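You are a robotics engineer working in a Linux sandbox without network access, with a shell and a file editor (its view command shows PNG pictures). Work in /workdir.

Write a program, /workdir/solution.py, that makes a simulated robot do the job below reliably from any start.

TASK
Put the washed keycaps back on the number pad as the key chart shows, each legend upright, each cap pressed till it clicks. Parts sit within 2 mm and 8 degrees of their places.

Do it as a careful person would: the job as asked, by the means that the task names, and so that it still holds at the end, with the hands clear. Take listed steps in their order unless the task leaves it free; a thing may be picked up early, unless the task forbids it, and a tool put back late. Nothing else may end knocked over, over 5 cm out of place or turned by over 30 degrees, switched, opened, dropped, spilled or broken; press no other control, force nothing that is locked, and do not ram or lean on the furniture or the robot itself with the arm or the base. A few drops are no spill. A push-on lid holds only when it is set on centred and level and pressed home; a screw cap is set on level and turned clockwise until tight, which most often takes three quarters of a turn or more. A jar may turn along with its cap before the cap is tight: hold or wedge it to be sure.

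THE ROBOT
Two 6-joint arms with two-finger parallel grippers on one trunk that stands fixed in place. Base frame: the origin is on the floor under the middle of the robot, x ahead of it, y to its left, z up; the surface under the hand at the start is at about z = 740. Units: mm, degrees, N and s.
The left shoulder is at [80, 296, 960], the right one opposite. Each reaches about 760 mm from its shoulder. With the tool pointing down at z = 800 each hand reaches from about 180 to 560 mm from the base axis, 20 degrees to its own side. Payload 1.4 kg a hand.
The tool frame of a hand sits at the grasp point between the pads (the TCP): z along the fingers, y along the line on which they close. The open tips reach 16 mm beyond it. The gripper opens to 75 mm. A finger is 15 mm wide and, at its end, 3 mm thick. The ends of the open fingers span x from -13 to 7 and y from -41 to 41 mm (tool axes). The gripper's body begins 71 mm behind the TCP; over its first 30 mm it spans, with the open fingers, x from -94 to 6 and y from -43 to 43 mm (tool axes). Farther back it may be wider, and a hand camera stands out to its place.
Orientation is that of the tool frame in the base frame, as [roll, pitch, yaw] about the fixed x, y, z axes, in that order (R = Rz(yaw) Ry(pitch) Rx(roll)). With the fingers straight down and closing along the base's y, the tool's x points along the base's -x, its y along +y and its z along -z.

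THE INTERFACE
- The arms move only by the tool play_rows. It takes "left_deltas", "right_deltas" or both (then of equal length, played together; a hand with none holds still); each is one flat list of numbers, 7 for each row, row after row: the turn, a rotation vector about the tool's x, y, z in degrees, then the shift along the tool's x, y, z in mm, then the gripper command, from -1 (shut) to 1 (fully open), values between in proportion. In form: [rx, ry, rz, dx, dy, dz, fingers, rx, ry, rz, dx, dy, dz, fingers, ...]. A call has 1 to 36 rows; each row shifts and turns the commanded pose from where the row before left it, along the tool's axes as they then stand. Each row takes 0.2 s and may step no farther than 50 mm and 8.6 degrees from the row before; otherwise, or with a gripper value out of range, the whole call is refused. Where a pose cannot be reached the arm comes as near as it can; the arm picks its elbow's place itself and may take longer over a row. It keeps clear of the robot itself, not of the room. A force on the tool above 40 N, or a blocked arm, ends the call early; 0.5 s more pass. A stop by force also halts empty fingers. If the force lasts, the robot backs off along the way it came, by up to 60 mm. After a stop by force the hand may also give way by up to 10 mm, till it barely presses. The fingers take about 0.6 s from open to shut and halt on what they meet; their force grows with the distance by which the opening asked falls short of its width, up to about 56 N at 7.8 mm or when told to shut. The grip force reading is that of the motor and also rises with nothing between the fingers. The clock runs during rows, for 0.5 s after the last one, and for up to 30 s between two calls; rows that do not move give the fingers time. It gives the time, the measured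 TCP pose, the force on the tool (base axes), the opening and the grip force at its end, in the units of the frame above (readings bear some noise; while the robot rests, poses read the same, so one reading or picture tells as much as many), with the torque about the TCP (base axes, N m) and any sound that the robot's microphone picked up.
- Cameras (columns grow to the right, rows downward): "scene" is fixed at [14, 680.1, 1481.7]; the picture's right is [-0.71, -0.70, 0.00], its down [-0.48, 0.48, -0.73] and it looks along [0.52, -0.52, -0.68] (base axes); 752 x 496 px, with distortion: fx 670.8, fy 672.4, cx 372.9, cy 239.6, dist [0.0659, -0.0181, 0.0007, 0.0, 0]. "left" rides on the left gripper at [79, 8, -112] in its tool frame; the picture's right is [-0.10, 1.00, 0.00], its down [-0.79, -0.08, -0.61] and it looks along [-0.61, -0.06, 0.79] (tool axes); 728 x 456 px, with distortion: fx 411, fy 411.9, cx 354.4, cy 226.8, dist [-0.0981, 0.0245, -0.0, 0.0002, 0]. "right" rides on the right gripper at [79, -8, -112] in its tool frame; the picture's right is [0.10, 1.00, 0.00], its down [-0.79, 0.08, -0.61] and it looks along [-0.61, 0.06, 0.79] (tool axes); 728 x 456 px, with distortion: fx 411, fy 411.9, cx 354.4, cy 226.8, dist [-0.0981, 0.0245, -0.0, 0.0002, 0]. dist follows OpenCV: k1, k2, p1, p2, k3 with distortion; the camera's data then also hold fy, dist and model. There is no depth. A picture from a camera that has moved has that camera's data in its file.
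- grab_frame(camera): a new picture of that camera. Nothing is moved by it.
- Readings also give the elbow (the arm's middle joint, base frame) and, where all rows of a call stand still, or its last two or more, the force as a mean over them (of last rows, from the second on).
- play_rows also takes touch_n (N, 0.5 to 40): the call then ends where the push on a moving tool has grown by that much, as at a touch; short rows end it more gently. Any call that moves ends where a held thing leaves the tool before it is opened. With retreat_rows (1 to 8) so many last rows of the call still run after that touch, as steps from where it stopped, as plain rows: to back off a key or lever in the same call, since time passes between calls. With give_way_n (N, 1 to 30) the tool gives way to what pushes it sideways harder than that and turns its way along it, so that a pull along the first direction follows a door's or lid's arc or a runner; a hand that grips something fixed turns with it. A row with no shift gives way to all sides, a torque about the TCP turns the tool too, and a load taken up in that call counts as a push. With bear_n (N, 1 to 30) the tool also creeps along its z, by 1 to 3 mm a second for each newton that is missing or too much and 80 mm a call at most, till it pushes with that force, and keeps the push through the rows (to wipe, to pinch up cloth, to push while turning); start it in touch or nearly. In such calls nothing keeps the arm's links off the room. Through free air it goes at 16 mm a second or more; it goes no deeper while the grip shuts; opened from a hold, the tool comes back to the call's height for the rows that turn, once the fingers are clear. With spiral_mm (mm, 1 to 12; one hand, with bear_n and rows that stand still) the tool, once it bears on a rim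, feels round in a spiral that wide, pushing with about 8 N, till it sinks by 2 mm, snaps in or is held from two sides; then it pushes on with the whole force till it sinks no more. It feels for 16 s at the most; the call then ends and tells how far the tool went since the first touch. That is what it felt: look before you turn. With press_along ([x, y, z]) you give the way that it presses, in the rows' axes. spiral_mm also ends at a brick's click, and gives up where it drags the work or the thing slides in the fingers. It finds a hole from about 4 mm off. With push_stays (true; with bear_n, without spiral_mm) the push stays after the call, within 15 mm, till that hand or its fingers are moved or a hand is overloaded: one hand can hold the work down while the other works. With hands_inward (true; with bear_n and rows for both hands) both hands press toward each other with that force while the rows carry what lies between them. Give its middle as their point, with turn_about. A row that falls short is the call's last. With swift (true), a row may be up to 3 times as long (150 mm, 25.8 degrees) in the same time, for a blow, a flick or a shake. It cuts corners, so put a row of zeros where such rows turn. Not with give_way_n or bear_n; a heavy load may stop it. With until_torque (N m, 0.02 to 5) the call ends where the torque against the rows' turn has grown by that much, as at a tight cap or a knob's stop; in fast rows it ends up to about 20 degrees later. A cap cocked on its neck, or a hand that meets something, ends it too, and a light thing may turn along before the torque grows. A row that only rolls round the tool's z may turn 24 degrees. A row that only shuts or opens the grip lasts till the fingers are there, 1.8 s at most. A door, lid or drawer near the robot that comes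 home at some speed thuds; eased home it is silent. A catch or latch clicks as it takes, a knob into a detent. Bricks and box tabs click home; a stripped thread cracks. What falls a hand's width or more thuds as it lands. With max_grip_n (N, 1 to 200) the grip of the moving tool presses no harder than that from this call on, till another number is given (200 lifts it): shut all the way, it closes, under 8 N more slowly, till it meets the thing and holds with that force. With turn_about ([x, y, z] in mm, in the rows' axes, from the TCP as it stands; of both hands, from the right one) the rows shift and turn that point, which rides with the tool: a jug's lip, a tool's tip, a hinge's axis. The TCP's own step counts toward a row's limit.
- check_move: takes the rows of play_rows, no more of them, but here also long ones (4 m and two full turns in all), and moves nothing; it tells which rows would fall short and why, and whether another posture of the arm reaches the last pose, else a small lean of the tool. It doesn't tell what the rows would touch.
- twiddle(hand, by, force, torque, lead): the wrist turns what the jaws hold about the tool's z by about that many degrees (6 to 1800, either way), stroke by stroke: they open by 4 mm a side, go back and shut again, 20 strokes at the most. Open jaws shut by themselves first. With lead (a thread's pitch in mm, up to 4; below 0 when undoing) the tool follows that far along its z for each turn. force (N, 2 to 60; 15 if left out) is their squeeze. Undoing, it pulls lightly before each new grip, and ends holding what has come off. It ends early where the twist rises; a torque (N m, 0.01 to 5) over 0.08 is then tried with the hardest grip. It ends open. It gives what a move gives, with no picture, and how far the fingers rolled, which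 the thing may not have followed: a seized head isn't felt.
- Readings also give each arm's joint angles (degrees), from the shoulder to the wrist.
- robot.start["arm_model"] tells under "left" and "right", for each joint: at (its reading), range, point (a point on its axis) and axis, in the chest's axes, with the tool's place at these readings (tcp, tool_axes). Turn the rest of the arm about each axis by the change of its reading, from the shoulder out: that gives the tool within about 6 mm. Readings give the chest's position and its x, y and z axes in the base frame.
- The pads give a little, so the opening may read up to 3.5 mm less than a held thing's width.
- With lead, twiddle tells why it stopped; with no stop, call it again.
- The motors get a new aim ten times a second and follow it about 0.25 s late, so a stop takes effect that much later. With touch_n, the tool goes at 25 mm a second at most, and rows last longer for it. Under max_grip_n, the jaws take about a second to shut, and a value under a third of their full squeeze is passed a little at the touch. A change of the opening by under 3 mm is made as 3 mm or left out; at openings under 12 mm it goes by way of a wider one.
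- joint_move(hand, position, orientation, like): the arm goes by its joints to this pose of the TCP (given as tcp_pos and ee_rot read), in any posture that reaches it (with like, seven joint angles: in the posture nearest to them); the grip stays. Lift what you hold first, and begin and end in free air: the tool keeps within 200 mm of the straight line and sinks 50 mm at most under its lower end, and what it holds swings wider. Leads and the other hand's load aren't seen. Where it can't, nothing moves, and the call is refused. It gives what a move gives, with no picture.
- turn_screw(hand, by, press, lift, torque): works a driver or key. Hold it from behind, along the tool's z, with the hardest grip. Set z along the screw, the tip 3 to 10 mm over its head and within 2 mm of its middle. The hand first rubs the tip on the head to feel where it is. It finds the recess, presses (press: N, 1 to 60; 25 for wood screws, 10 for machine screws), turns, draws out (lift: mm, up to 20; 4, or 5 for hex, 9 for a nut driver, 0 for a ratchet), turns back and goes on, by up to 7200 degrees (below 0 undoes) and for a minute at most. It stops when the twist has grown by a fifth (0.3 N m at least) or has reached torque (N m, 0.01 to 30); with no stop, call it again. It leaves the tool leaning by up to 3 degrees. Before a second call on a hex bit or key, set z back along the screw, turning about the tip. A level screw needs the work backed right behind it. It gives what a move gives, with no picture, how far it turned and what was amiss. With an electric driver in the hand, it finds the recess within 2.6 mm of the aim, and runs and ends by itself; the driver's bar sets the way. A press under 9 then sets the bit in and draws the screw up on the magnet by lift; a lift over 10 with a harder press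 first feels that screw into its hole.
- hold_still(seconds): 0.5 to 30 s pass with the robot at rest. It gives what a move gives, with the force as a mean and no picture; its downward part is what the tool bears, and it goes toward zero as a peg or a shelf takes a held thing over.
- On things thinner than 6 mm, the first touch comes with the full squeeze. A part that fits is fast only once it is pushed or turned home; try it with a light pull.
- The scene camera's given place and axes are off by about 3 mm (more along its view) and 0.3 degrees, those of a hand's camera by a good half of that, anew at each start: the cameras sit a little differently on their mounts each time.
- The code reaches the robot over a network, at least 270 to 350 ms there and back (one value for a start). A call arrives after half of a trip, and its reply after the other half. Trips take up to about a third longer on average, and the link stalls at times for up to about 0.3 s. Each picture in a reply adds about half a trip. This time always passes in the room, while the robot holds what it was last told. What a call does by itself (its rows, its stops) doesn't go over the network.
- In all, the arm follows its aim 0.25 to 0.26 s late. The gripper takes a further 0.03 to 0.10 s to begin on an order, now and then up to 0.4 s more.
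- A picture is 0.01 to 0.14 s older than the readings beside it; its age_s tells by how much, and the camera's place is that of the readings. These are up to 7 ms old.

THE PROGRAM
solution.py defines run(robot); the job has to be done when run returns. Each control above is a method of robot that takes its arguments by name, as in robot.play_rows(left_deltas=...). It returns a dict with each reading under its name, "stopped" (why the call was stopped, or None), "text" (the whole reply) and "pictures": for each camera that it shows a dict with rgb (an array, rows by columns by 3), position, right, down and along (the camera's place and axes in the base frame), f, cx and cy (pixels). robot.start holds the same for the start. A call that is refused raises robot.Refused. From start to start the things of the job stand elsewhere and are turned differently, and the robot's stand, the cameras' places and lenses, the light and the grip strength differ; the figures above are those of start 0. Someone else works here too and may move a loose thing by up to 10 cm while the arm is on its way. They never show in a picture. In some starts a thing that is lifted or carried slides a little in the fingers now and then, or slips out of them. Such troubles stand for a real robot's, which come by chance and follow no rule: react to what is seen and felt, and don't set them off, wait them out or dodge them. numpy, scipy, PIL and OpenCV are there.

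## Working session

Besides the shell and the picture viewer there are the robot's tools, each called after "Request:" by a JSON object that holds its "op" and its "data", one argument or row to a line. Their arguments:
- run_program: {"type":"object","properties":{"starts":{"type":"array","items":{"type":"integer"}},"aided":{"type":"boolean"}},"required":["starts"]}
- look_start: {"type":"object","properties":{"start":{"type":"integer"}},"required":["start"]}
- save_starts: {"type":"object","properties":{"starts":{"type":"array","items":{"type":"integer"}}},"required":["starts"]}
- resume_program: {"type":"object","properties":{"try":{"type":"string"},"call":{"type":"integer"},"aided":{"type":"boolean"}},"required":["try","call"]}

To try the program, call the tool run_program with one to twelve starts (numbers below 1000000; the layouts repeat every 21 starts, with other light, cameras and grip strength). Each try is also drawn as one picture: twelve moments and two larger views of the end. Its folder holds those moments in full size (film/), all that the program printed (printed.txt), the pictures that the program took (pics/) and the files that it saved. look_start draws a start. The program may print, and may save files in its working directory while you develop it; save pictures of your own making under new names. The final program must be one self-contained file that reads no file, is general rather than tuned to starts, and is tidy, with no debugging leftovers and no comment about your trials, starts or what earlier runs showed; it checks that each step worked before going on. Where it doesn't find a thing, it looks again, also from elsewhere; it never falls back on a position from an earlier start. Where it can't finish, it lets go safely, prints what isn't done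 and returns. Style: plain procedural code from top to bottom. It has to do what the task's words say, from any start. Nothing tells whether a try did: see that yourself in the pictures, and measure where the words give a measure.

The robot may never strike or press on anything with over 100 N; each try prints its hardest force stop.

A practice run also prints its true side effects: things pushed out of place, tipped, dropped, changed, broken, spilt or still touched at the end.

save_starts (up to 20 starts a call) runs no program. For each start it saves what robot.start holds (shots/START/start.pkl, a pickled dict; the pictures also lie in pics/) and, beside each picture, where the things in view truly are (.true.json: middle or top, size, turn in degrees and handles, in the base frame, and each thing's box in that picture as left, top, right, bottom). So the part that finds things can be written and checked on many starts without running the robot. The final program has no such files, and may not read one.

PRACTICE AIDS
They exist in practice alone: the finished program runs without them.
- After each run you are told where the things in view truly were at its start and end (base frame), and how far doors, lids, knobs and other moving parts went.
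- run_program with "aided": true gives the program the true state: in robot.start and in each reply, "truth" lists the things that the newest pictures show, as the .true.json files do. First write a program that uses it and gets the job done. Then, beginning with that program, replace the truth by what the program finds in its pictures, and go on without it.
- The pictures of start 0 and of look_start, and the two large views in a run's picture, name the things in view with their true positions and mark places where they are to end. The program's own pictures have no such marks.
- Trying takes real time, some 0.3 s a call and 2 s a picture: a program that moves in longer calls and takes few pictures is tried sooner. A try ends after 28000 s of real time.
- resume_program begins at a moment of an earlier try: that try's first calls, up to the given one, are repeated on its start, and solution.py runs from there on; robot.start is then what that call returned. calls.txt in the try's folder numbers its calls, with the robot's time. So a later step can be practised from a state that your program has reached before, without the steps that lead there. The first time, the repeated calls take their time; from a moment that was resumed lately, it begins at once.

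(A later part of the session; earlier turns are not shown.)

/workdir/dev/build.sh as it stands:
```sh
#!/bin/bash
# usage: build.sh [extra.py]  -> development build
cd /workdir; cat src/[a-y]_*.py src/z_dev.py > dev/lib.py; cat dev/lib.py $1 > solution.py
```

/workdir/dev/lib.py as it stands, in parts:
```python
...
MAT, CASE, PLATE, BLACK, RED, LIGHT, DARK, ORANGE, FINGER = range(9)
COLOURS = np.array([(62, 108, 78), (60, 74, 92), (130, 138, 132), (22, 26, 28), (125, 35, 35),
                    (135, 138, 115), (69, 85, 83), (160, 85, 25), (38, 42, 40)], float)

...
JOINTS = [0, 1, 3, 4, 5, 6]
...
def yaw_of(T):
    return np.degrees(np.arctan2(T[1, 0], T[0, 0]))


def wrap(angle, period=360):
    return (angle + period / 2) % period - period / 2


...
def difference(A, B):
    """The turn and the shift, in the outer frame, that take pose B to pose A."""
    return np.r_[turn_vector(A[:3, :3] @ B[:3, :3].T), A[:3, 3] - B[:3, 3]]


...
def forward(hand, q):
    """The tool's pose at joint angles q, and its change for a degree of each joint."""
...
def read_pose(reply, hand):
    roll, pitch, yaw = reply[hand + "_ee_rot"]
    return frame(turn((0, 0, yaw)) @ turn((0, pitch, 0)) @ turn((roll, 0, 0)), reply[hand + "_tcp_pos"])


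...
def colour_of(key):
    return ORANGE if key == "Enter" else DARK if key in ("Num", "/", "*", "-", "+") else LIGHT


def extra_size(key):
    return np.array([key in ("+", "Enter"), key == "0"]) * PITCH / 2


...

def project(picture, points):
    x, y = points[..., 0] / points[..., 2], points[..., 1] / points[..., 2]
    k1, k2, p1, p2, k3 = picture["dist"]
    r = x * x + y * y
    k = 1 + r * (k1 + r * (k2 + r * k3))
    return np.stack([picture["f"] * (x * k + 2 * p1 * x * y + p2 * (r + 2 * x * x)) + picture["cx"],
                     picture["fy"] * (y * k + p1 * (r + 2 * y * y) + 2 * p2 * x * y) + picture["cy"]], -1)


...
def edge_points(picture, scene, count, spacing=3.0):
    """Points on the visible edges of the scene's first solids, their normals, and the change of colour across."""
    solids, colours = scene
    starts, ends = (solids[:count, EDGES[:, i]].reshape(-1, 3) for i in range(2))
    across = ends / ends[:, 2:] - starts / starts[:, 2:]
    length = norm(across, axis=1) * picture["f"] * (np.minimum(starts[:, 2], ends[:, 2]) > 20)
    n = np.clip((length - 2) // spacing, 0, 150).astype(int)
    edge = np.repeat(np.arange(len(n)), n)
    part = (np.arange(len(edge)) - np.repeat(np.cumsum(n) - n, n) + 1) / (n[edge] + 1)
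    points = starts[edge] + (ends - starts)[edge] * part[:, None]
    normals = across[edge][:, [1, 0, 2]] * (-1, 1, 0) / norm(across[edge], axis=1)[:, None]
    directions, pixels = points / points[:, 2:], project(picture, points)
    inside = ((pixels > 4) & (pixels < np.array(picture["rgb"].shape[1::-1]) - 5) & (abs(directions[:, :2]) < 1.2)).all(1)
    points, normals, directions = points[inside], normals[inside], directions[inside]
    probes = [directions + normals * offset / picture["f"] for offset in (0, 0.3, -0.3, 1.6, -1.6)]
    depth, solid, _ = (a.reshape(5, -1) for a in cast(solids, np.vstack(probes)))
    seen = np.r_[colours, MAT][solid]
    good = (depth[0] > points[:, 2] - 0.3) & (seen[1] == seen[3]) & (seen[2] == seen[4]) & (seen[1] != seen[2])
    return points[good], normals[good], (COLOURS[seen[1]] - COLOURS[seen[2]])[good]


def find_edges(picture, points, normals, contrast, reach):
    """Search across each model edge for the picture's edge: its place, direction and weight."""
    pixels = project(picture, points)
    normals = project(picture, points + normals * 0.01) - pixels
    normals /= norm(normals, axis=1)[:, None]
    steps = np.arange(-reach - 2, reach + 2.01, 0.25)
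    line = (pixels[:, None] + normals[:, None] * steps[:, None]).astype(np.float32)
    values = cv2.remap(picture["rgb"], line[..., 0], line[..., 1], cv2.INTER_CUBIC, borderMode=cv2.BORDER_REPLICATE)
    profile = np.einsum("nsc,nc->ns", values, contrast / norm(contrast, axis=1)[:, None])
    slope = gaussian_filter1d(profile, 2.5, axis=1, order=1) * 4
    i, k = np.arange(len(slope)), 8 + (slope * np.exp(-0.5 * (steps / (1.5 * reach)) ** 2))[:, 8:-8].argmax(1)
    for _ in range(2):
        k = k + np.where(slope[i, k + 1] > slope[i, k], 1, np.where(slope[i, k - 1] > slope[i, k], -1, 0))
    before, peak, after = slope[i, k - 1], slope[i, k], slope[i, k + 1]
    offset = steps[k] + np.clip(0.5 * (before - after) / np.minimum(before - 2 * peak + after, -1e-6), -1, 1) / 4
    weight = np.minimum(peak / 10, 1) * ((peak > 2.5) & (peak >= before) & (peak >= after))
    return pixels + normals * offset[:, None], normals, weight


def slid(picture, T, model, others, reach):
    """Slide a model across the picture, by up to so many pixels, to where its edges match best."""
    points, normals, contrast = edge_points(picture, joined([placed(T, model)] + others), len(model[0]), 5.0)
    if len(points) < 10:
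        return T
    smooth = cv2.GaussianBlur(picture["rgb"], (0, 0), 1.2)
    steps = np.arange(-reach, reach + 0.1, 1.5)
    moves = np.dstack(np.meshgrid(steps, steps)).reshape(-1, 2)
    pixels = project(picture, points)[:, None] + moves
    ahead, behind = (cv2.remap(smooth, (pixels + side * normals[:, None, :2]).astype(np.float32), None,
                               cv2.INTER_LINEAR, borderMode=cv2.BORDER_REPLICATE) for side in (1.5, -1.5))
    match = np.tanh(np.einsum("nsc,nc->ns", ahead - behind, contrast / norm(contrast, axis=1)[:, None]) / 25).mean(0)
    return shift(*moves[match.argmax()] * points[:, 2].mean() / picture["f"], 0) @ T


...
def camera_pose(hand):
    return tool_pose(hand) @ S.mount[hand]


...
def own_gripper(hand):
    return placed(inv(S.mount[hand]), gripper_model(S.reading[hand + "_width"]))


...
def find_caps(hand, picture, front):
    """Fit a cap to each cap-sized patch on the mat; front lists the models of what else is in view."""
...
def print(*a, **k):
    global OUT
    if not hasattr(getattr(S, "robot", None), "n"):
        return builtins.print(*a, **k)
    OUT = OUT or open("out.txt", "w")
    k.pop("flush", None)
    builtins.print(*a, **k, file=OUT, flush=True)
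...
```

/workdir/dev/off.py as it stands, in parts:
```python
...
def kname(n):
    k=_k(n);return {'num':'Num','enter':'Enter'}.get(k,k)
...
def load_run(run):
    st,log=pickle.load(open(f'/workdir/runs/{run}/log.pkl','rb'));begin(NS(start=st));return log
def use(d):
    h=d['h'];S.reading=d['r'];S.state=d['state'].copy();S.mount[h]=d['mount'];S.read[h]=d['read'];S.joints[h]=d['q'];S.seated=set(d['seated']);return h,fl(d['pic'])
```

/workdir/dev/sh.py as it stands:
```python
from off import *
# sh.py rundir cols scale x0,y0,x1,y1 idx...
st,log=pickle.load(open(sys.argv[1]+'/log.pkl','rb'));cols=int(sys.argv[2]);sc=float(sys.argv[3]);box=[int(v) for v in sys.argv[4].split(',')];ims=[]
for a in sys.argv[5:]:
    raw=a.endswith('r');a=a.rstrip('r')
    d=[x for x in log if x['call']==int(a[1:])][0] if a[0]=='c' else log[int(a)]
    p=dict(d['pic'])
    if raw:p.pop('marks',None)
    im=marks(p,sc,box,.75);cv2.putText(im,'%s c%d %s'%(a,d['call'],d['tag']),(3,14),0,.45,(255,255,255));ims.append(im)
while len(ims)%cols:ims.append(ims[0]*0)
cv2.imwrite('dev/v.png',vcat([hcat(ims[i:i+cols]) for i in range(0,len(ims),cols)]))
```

```bash
cd /workdir; tail -42 runs/016_start1/out.txt | cut -c1-200 | grep -v lag; rm -f dev/v.png; python3 dev/sh.py runs/016_start1 4 2 260,60,460,260 -4r -3r -2r -1r
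```

```text
EXPLORE left [539.39 162.46 871.25] worth 12 caps 24
CAP 9 time 1169 [([482.0, -32.0, 746.0], -122.0, 0, [740.0, 752.0])]
  hover 9 left 270 28 cost 0.1 [481.16 -32.36] yaw 59
   #577 t 1172 l  4 rows p [473.6, -39.4, 800.2] aim-q [-0.48 -2.18  1.57 -1.46 -0.91  0.7 ] F [7.5, -6.6, -1.4] w 33.9 0.1 
   #579 t 1176 l 10 rows p [476.2, -38.2, 773.6] aim-q [-0.03  1.17  1.58 -1.61  0.27  0.37] F [0.1, -0.2, 4.1] w 33.9 0.1 
  at cap [ 0.51  0.55 10.87] [-0.18  0.2  -1.29]
   #581 t 1180 l 10 rows p [475.1, -38.4, 772.2] aim-q [ 0.19  1.29  1.37 -1.41  0.58  0.5 ] F [0.7, 0.5, 2.6] w 33.9 0.1 
  at cap [-0.29  1.11  9.8 ] [-0.8  -0.02  0.18]
   #583 t 1183 l  2 rows p [475.0, -37.9, 769.8] aim-q [ 0.18  1.06  1.14 -1.    0.39  0.32] F [0.8, -0.2, 3.3] w 14.8 23.2 
   #584 t 1185 l  7 rows p [476.4, -38.5, 798.8] aim-q [ 0.19 -2.33  0.41  0.05  0.32  0.38] F [0.0, -0.6, -5.1] w 14.8 23.2 
      held 0.91 50 [-1.7   3.44 -0.2  -0.77 -1.51  2.25] tip [0.37 1.61 6.63]
      pad 0.77 336 shown 0.4 [-0.5   0.08 -0.05  0.23 -0.84  2.25]
   #586 t 1189 l 10 rows p [542.5, 80.4, 826.2] aim-q [-0.37  0.99  0.79  0.05  0.54  0.54] F [-4.2, 1.6, 1.3] w 14.8 22.7 
      held 0.80 43 [-0.18 -2.55  1.24 -0.45  0.21  0.71] tip [-0.89  0.16  5.97]
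      pad 0.80 664 shown 0.6 [ 0.1   0.11  0.19 -0.07  2.76 -1.36]
   #588 t 1193 l  9 rows p [541.1, 86.3, 804.3] aim-q [ 0.    1.06  1.74 -1.39  0.4   0.36] F [0.3, 0.0, 2.5] w 14.8 23.0 
      held 0.95 56 [ 0.09  2.92 -0.44 -0.19 -0.07 -0.36] tip [-1.02  0.23  6.28]
      pad 0.86 930 shown 0.8 [ 0.02  0.07 -0.18 -0.61 -2.43 -0.08]
  off seat [ 0.06  2.74 -0.31  1.73  0.67 14.25] F [0.3, 0.0, 2.5] [([545.0, 93.0, 784.0], -89.0, 3, [777.0, 791.0])]
   #590 t 1197 l  9 rows p [537.3, 85.3, 802.0] aim-q [ 0.11  0.87  1.38 -1.53  0.54  0.57] F [-1.2, 2.0, 2.4] w 14.8 23.0 
      held 0.93 52 [-0.17  0.17 -0.44 -0.04 -0.02 -0.  ] tip [-1.01  0.23  6.28]
      pad 0.86 959 shown 0.9 [ 0.02  0.04 -0.08 -0.65 -0.06  0.22]
  off seat [ 0.03  0.74 -0.61 -0.99  0.33 11.59] F [-1.2, 2.0, 2.4] [([542.0, 92.0, 781.0], -89.0, 1, [775.0, 788.0])]
   #592 t 1200 l 10 rows p [537.6, 85.2, 788.0] aim-q [ 0.1   1.59  2.03 -2.87  0.54  0.64] F [1.4, -0.7, 6.7] w 14.8 22.8 
      held 0.87 52 [ 0.23 -0.41  0.56  0.86  0.08 -0.57] tip [-1.82  0.2   6.86]
      pad 0.81 1010 shown 0.9 [-0.   -0.04  0.08  0.4   0.21 -1.04]
  off seat [ 0.28  0.18 -0.14 -0.22 -0.05 -1.99] F [1.4, -0.7, 6.7] [([543.0, 92.0, 768.0], -89.0, 1, [762.0, 775.0])]
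   #594 t 1203 l  4 rows p [537.6, 85.0, 787.0] aim-q [-0.04  2.64  2.55 -4.27  0.17  0.62] F [0.1, -0.4, 10.9] w 14.8 22.8 
   #595 t 1205 l  4 rows p [538.2, 85.7, 786.1] aim-q [-0.12  3.52  3.09 -5.6  -0.4   0.66] F [0.2, -0.5, 15.2] w 14.6 22.7 
   #596 t 1207 l  4 rows p [538.0, 85.7, 784.2] aim-q [-0.23  4.5   3.18 -6.47 -0.7   0.69] F [-3.0, 0.6, 17.5] w 14.6 22.0 ['heard: snap']
  clicked True
   #597 t 1208 l  3 rows p [537.2, 85.1, 787.8] aim-q [-0.14  0.51 -0.08 -0.37 -0.15 -0.03] F [-7.8, 3.8, 0.9] w 14.6 21.7 
   #598 t 1210 l  3 rows p [537.0, 85.9, 789.2] aim-q [-0.13  0.53  0.3  -1.06 -0.3   0.02] F [-7.9, 4.0, 0.7] w 17.4 0.0 
   #599 t 1213 l  7 rows p [525.8, 90.4, 794.4] aim-q [-0.1  -3.33 -1.28 -0.27  0.08  0.  ] F [-3.9, 3.5, -8.6] w 17.6 0.4 
      pad 0.54 693 shown 0.9 [-1.67 -0.21  3.26  5.09  4.72  5.45]
      search 0.78 1003 [ -1.66  -0.11   4.35 508.22 103.41 745.37]
  SEATED 9 0.57 29 [ 0.01 -0.06  0.51 -0.96  0.09 -0.53] legend [ 0. 40. 40. 40.] [([528.0, 97.0, 771.0], -86.0, 2, [764.0, 777.0])]
   #601 t 1221 l 26 rows p [294.6, 471.8, 961.6] aim-q [-0.76 -1.12  1.07  0.36 -0.78 -0.79] F [5.8, 2.5, 1.7] w 17.4 0.0 ['heard: thud']
```

View /workdir/dev/v.png

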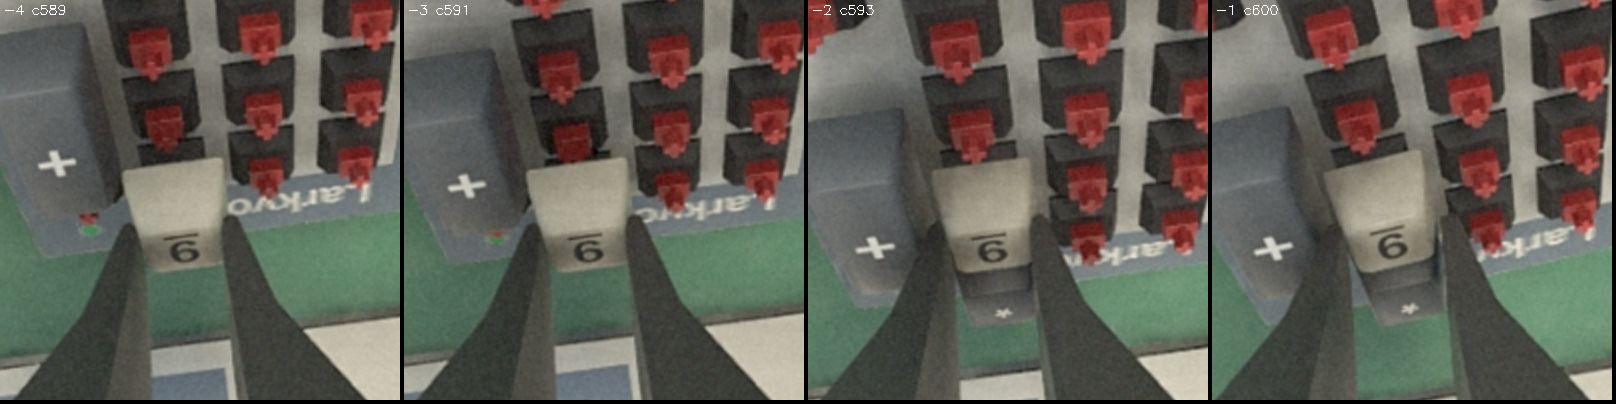

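```bash
cd /workdir; python3 - <<'E'
import re,numpy as np
L=open('runs/016_start1/out.txt').read().split('\n');prev=None;n=0
for l in L:
    if l.startswith('   #'):prev=l
    if 'lag' in l and ' l ' in prev:
        n+=1
        if n%2:print(re.search(r't (\d+)',prev)[1],re.search(r'p (\[.*?\])',prev)[1],l.strip()[:45],re.search(r'F (\[.*?\])',prev)[1])
E
```

```text
118 [536.2, 288.5, 763.6] lag [ 0.33  1.45 -0.42 -0.64  0.31  0.38] mis [-5.1, -0.6, 0.9]
125 [540.6, 290.7, 768.1] lag [ 0.35  1.5   0.16 -0.65  0.14  0.33] mis [-2.6, 0.6, 2.4]
164 [417.2, 83.0, 771.4] lag [ 0.18  1.36  0.54 -1.05  0.59  0.37] mis [0.2, 0.8, 3.2]
172 [416.7, 83.9, 768.7] lag [ 0.16  1.02  0.71 -1.4   0.46  0.47] mis [-0.9, 1.0, 3.4]
207 [414.1, 85.8, 769.1] lag [ 0.18  1.31  0.19 -1.24  0.5   0.48] mis [-1.1, 2.4, 2.9]
244 [419.1, 84.0, 772.0] lag [-0.11  1.44  0.4  -0.96  0.19  0.24] mis [-0.2, -0.1, 3.3]
251 [417.3, 83.1, 770.0] lag [ 0.11  1.37  0.17 -0.78  0.63  0.3 ] mis [-0.6, 0.6, 2.7]
288 [419.4, 82.6, 769.7] lag [ 0.12  1.25  0.18 -0.52  0.6   0.32] mis [1.1, 1.2, 2.9]
324 [419.2, 84.0, 769.2] lag [ 0.06  1.14  0.5  -0.85  0.51  0.64] mis [0.7, 0.0, 3.4]
341 [560.8, 63.4, 806.2] lag [ 0.12  1.14  0.99 -1.05  0.7   0.29] mis [0.6, -0.1, 2.5]
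357 [564.2, 66.7, 809.1] lag [ 0.21  1.56  0.74 -1.02  0.22  0.23] mis [-0.6, 0.4, 3.3]
438 [360.8, 378.6, 767.8] lag [ 0.1   0.81  0.91 -1.2   0.47  0.34] mis [0.2, 0.9, 3.6]
473 [453.3, 242.3, 769.5] lag [ 0.22  1.22  0.41 -0.75  0.13  0.3 ] mis [0.9, 0.3, 3.0]
511 [420.8, 143.5, 768.6] lag [ 0.01  1.22  0.62 -1.08  0.19  0.31] mis [0.0, 0.7, 3.1]
530 [558.4, 86.9, 807.9] lag [ 0.21  1.46  0.6  -0.81  0.63  0.29] mis [0.2, 0.4, 2.6]
568 [561.2, 86.2, 810.1] lag [ 0.16  1.04  1.62 -1.67  0.08  0.25] mis [0.4, 0.4, 3.1]
606 [559.6, 104.8, 807.3] lag [ 0.43  1.06  1.68 -1.67  0.92  0.67] mis [0.6, 0.0, 3.0]
660 [417.3, 146.3, 769.6] lag [ 0.2   1.16  0.83 -1.52  0.63  0.65] mis [0.2, 0.3, 3.5]
697 [418.4, 146.7, 767.0] lag [ 0.08  0.99  0.83 -1.15  0.17  0.27] mis [0.8, 0.8, 3.4]
706 [416.2, 146.7, 767.8] lag [ 0.18  0.92  0.9  -1.18 -0.13  0.18] mis [-0.5, 0.9, 3.5]
713 [417.8, 144.2, 769.0] lag [ 0.02  1.19  0.53 -0.85  0.11  0.34] mis [1.2, 0.6, 2.6]
762 [558.8, 107.2, 806.9] lag [-0.03  1.12  0.76 -1.05  0.32  0.24] mis [1.2, -0.7, 2.5]
794 [356.0, 125.0, 768.3] lag [ 0.35  1.04  0.9  -1.16  0.81  0.72] mis [2.2, 0.8, 3.5]
831 [449.9, 210.3, 768.4] lag [ 0.04  1.07  0.89 -1.13  0.32  0.31] mis [0.2, 1.6, 3.0]
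847 [557.8, 126.1, 805.9] lag [-0.02  1.22  0.81 -1.07 -0.03  0.36] mis [-1.4, 1.5, 2.7]
888 [558.4, 125.4, 807.8] lag [ 0.26  1.04  1.43 -1.48  0.71  0.35] mis [0.8, 0.8, 4.1]
911 [554.4, 126.7, 810.4] lag [ 0.16  1.04  1.15 -1.34  0.55  0.42] mis [1.2, 0.9, 3.4]
945 [451.2, 210.1, 769.8] lag [ 0.17  1.11  1.24 -1.7   0.58  0.52] mis [1.3, 1.1, 3.6]
990 [448.1, 209.1, 769.3] lag [ 0.29  1.14  0.96 -1.44  0.62  0.45] mis [0.8, 0.9, 2.7]
1007 [558.4, 125.2, 808.1] lag [-0.03  1.09  1.7  -1.78  0.43  0.56] mis [0.2, 0.5, 2.2]
1036 [447.4, -72.1, 771.5] lag [-0.05  1.25  1.   -1.09  0.63  0.47] mis [-1.0, 0.6, 2.8]
1121 [476.8, -36.1, 773.1] lag [ 0.25  1.7   0.51 -0.86  0.52  0.4 ] mis [1.4, 0.8, 3.1]
1150 [476.2, -38.8, 771.2] lag [-0.    1.32  1.14 -1.26  0.48  0.42] mis [0.9, -0.2, 3.8]
1180 [475.1, -38.4, 772.2] lag [ 0.12  1.21  1.42 -1.49  0.48  0.38] mis [0.7, 0.5, 2.6]
1197 [537.3, 85.3, 802.0] lag [ 0.1   0.81  1.45 -1.65  0.54  0.54] mis [-1.2, 2.0, 2.4]
```

```bash
cd /workdir; cat > dev/k2.py <<'E'
from off import *
log=load_run(sys.argv[1]);A=[];B=[];Js=[];t=[];P=[]
for d in log:
    h=d['h'];r=d['r']
    if h!='left':continue
    q=np.array(r[h+'_joint angles'])[JOINTS];T,J=forward(h,q);q=q+np.linalg.solve(J,difference(read_pose(r,h),T))
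    B.append(-(J[:3].T@r[h+'_moment']+np.degrees(J[3:]).T@r[h+'_force']/1000));A.append(np.array(d['aim'][h])-q);Js.append(J);t.append(r['time_s']);P.append(T[:3,3])
A,B,Js,t,P=map(np.array,(A,B,Js,t,P))
for j in range(6):
    X=np.c_[B[:,j],t/1000,t*0+1];c=np.linalg.lstsq(X,A[:,j],rcond=None)[0];print(j,'deg/Nm, drift, offset',c,'rms %.2f'%(A[:,j]-X@c).std(),'tau range',B[:,j].min().round(2),B[:,j].max().round(2))
for i in range(0,len(t),5):print('%5.0f'%t[i],P[i].round(),'lag',A[i],'tau',B[i])
E
python3 dev/k2.py 016_start1
```

```text
0 deg/Nm, drift, offset [ 0.37 -0.07  0.06] rms 0.21 tau range -0.84 1.03
1 deg/Nm, drift, offset [ 0.56 -0.7   0.66] rms 0.99 tau range -4.81 5.31
2 deg/Nm, drift, offset [ 0.42  0.66 -0.01] rms 0.39 tau range -3.89 3.61
3 deg/Nm, drift, offset [-0.5  -0.25 -0.44] rms 0.91 tau range -2.91 2.05
4 deg/Nm, drift, offset [-0.11  0.06  0.15] rms 0.51 tau range -0.47 0.34
5 deg/Nm, drift, offset [2.63 0.1  0.05] rms 0.31 tau range -0.45 0.3
   10 [430. 131. 868.] lag [ 0.17  1.39 -0.86  0.68  0.17  0.23] tau [ 0.35 -1.38 -3.17 -2.6  -0.17  0.13]
   57 [347. 255. 867.] lag [ 0.09 -1.46  0.89 -0.82  0.69  0.02] tau [ 0.23  0.64  2.46  1.69 -0.03  0.08]
  113 [538. 295. 795.] lag [ 0.35  1.39 -0.92 -0.38 -0.78 -0.55] tau [-0.31 -0.76 -2.34 -2.08 -0.04 -0.45]
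  137 [555.  65. 819.] lag [ 0.25  1.47  0.51 -0.92  0.74  0.69] tau [ 0.47  0.83  0.21 -0.2  -0.07  0.1 ]
  164 [417.  84. 772.] lag [ 0.24  1.32  0.58 -0.99  0.7   0.46] tau [ 0.25  1.1   0.59  0.08 -0.04  0.07]
  185 [414.  91. 793.] lag [ 0.31  1.18 -0.04 -0.68 -0.47 -0.4 ] tau [-0.15  1.03  0.86  0.24  0.1  -0.09]
  211 [415.  85. 770.] lag [ 0.22  1.16  0.32 -0.94  0.58  0.4 ] tau [ 0.17  0.76  0.25 -0.02  0.02  0.03]
  240 [413.  86. 800.] lag [-0.55  1.03 -0.57  0.64 -0.98 -0.61] tau [-0.21 -0.14 -1.61 -1.02  0.04 -0.11]
  261 [554.  68. 815.] lag [-0.35  1.37 -0.71  0.52  0.78  0.66] tau [-0.3  -1.02 -2.95 -2.28  0.16  0.23]
  288 [419.  83. 769.] lag [ 0.24  1.3   0.23 -0.53  0.72  0.5 ] tau [ 0.6   1.12  0.78  0.22 -0.16  0.08]
  317 [417.  84. 802.] lag [ 0.07 -1.33 -0.37  0.63  0.01  0.08] tau [ 0.06 -1.54 -1.09 -0.32 -0.06  0.03]
  338 [561.  65. 804.] lag [ 0.01  1.03  1.37 -1.31  0.71  0.59] tau [ 0.13  1.79  0.97  0.09 -0.02  0.07]
  362 [420.  82. 793.] lag [ 0.29  1.04  0.8  -0.99 -0.61 -0.54] tau [-0.06  1.54  1.53  0.58 -0.03 -0.04]
  390 [558. 301. 874.] lag [ 0.09 -1.72  1.09 -1.32 -0.44  0.41] tau [ 0.36  0.54  2.38  1.83 -0.19  0.11]
  438 [361. 378. 768.] lag [ 0.16  0.82  1.02 -1.35  0.58  0.46] tau [ 0.19  1.01  0.8   0.16 -0.05  0.06]
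  470 [455. 243. 772.] lag [ 0.09  1.1   1.2  -1.74  0.34  0.43] tau [ 0.21  1.3   0.74  0.09  0.07 -0.02]
  492 [416. 143. 789.] lag [-0.26  1.09  0.41 -1.06 -0.67 -0.34] tau [-0.2   0.71  0.19 -0.11  0.03 -0.04]
  523 [556.  89. 818.] lag [ 0.22  1.37 -0.8   0.65  0.8   0.49] tau [ 0.28 -1.69 -3.46 -2.5  -0.06  0.23]
  550 [421. 143. 804.] lag [-0.29 -1.31  1.24 -1.61 -0.81 -0.4 ] tau [-0.66  0.13  1.92  1.21  0.24 -0.15]
  572 [559.  87. 791.] lag [ 0.19  1.73  1.58 -2.64  0.14  0.26] tau [ 0.19  3.61  2.7   0.94 -0.09 -0.04]
  602 [557. 106. 819.] lag [ 0.38  1.54 -1.21  0.94  0.77  0.77] tau [ 0.12 -1.17 -3.05 -2.27  0.02  0.21]
  628 [421. 146. 801.] lag [-0.36 -1.35  0.99 -0.86 -0.79 -0.38] tau [-0.02  0.05  1.87  1.17 -0.05 -0.08]
  656 [417. 147. 801.] lag [ 0.   -1.15  0.75 -1.07  0.37  0.62] tau [-0.04 -0.04  1.62  1.05  0.    0.09]
  678 [415. 147. 791.] lag [ 0.28  0.74  0.92 -1.39 -0.66 -0.38] tau [ 0.05  1.11  1.39  0.59 -0.05 -0.04]
  706 [416. 147. 768.] lag [ 0.23  0.92  0.91 -1.17 -0.08  0.22] tau [ 0.24  1.04  0.41  0.01 -0.11  0.03]
  729 [415. 149. 792.] lag [-0.48 -1.44  1.12 -1.6  -0.93 -0.5 ] tau [ 0.06 -0.28  1.32  0.9  -0.15 -0.02]
  758 [559. 106. 818.] lag [-0.16  1.11 -0.1   0.04  0.83  0.57] tau [ 0.25 -1.28 -3.36 -2.77 -0.04  0.27]
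  786 [416. 147. 802.] lag [-0.01 -1.19  0.89 -1.28 -0.81 -0.47] tau [ 0.51  0.16  1.84  1.14 -0.26 -0.02]
  808 [560. 125. 808.] lag [ 0.14  1.21  1.22 -1.07  0.59  0.5 ] tau [-0.07  1.6   1.16  0.35  0.07  0.09]
  834 [450. 209. 768.] lag [ 0.34  1.11  1.03 -1.41  0.78  0.47] tau [ 0.42  1.24  0.76  0.18 -0.1   0.08]
  863 [453. 209. 802.] lag [-0.06 -1.16 -0.37  0.57  0.02  0.03] tau [ 0.05 -1.47 -1.26 -0.47 -0.05  0.  ]
  884 [556. 126. 822.] lag [ 0.26  1.16 -0.37  0.49  0.84  0.8 ] tau [ 0.33 -0.93 -2.97 -2.21 -0.06  0.19]
  911 [554. 127. 810.] lag [ 0.18  1.06  1.26 -1.46  0.61  0.49] tau [ 0.57  1.7   1.27  0.44 -0.15  0.09]
  942 [450. 212. 769.] lag [ 0.21  0.92  1.21 -1.41  0.37  0.67] tau [ 0.23  0.98  1.    0.38 -0.08  0.03]
  962 [553. 128. 792.] lag [ 0.1   2.    1.97 -4.47  0.15  0.3 ] tau [ 0.08  5.31  3.61  1.02 -0.08  0.06]
  993 [450. 207. 769.] lag [ 0.04  1.02  1.31 -1.67  0.45  0.42] tau [ 0.35  1.33  0.8   0.19 -0.06  0.09]
 1023 [451. 210. 801.] lag [-0.09 -1.41 -0.29  0.83  0.09  0.07] tau [-0.11 -1.68 -1.29 -0.42 -0.02  0.04]
 1044 [529.  65. 816.] lag [-0.27  0.43 -0.34  0.41  0.7   0.74] tau [-0.14 -1.09 -1.71 -1.07  0.1   0.08]
 1121 [477. -36. 773.] lag [ 0.32  1.55  0.87 -1.08  0.61  0.48] tau [ 0.74  1.66  1.12  0.36 -0.17  0.1 ]
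 1146 [476. -40. 774.] lag [-0.04  1.26  1.54 -1.43  0.27  0.26] tau [-0.37  1.93  1.07  0.2   0.17 -0.03]
 1172 [474. -39. 800.] lag [-0.48 -2.18  1.57 -1.46 -0.91  0.7 ] tau [-0.23  0.74  2.73  2.05 -0.    0.02]
 1193 [541.  86. 805.] lag [ 0.    1.06  1.74 -1.39  0.4   0.36] tau [ 0.03  1.2   0.72  0.1  -0.05  0.05]
```

```bash
cd /workdir; python3 - <<'E'
s=open('src/b_edges.py').read()
s=s.replace('''    return points[good], normals[good], (COLOURS[seen[1]] - COLOURS[seen[2]])[good]
''','''    return points[good], normals[good], CONTRAST[seen[1], seen[2]][good]
''')
s=s.replace('''def project(picture, points):''','''def contrast(a, b):
    """The direction of the change of colour from b to a; against the mat, mostly what no shading of the other gives."""
    change = COLOURS[a] - COLOURS[b]
    if MAT in (a, b) and FINGER not in (a, b):
        other = COLOURS[a + b - MAT] / norm(COLOURS[a + b - MAT])
        change = change - SHADE * (change @ other) * other
    return change / max(norm(change), 1)


SHADE = 0.85
CONTRAST = np.array([[contrast(a, b) for b in range(len(COLOURS))] for a in range(len(COLOURS))])


def project(picture, points):''')
s=s.replace("points, normals, contrast = edge","points, normals, change = edge").replace("def find_edges(picture, points, normals, contrast, reach)","def find_edges(picture, points, normals, change, reach)").replace("find_edges(picture, points, normals, contrast, reach)","find_edges(picture, points, normals, change, reach)")
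s=s.replace("contrast / norm(contrast, axis=1)[:, None]","change")
open('src/b_edges.py','w').write(s)
E
sed -i 's/(135, 138, 115), (69, 85, 83)/(128, 143, 114), (56, 70, 66)/' src/a_geom.py
bash dev/build.sh
cat > dev/p4.py <<'E'
from off import *
import lib
def setshade(v):
    lib.SHADE=v;lib.CONTRAST[:]=[[contrast(a,b) for b in range(9)] for a in range(9)]
logs={}
for v in(0,.6,.85,1):
    setshade(v);R=[];P=[]
    for run in ['015_start15','015_start14','015_start3','016_start1']:
        log=load_run(run)
        for i,d in enumerate(log[:45]):
            th={kname(t['name']):t for t in d['truth'] if 'keycap' in t['name']}
            h,p=use(d)
            if not th or d['r'][h+'_width']<30:continue
            for s in find_caps(h,p,[own_gripper(h)]):
                F=camera_pose(h)@s.T;k=min(th,key=lambda k:norm(th[k]['centre'][:2]-F[:2,3]));e=norm(th[k]['centre'][:2]-F[:2,3])
                if e<22 and s.overlap>.7 and norm(s.T[:3,3])<300 and extra_size(k).any()==extra_size(s.kind).any():R.append((colour_of(k),s.share,F[2,3]-740,wrap(yaw_of(F)-th[k]['yaw'],90)))
    R=np.array(R)
    for c in(LIGHT,DARK,ORANGE):
        A=R[R[:,0]==c];print(v,c,len(A),'share',np.percentile(A[:,1],[2,10,50]),'dz',np.percentile(A[:,2],[10,50,90]),'yaw',np.percentile(abs(A[:,3]),[50,90,98]))
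E
python3 dev/p4.py
```

```text
0 5 183 share [0.64 0.73 0.93] dz [-1.61  0.32  2.19] yaw [0.85 1.86 4.86]
0 6 87 share [0.55 0.61 0.74] dz [-1.83 -0.16  1.94] yaw [0.7  1.75 2.17]
0 7 17 share [0.83 0.98 1.  ] dz [-1.05  0.26  2.09] yaw [0.44 1.16 1.43]
0.6 5 183 share [0.64 0.78 0.95] dz [-1.39  0.42  2.35] yaw [0.81 1.76 3.15]
0.6 6 88 share [0.58 0.63 0.81] dz [-1.82 -0.1   1.96] yaw [0.75 1.68 2.11]
0.6 7 17 share [0.77 0.92 0.96] dz [-1.28  0.74  1.91] yaw [0.54 1.03 1.42]
0.85 5 184 share [0.67 0.81 0.97] dz [-0.95  0.65  2.65] yaw [0.77 1.8  2.98]
0.85 6 91 share [0.61 0.69 0.84] dz [-1.51 -0.    1.63] yaw [0.79 1.66 2.22]
0.85 7 16 share [0.75 0.79 0.86] dz [-2.1  -0.58  3.93] yaw [0.58 1.15 1.54]
1 5 173 share [0.53 0.58 0.82] dz [0.45 1.81 3.49] yaw [0.87 2.72 7.67]
1 6 88 share [0.58 0.66 0.8 ] dz [-1.09  0.06  1.02] yaw [1.09 2.81 4.78]
1 7 15 share [0.67 0.69 0.8 ] dz [-2.79 -1.    6.38] yaw [0.58 1.32 2.12]
```

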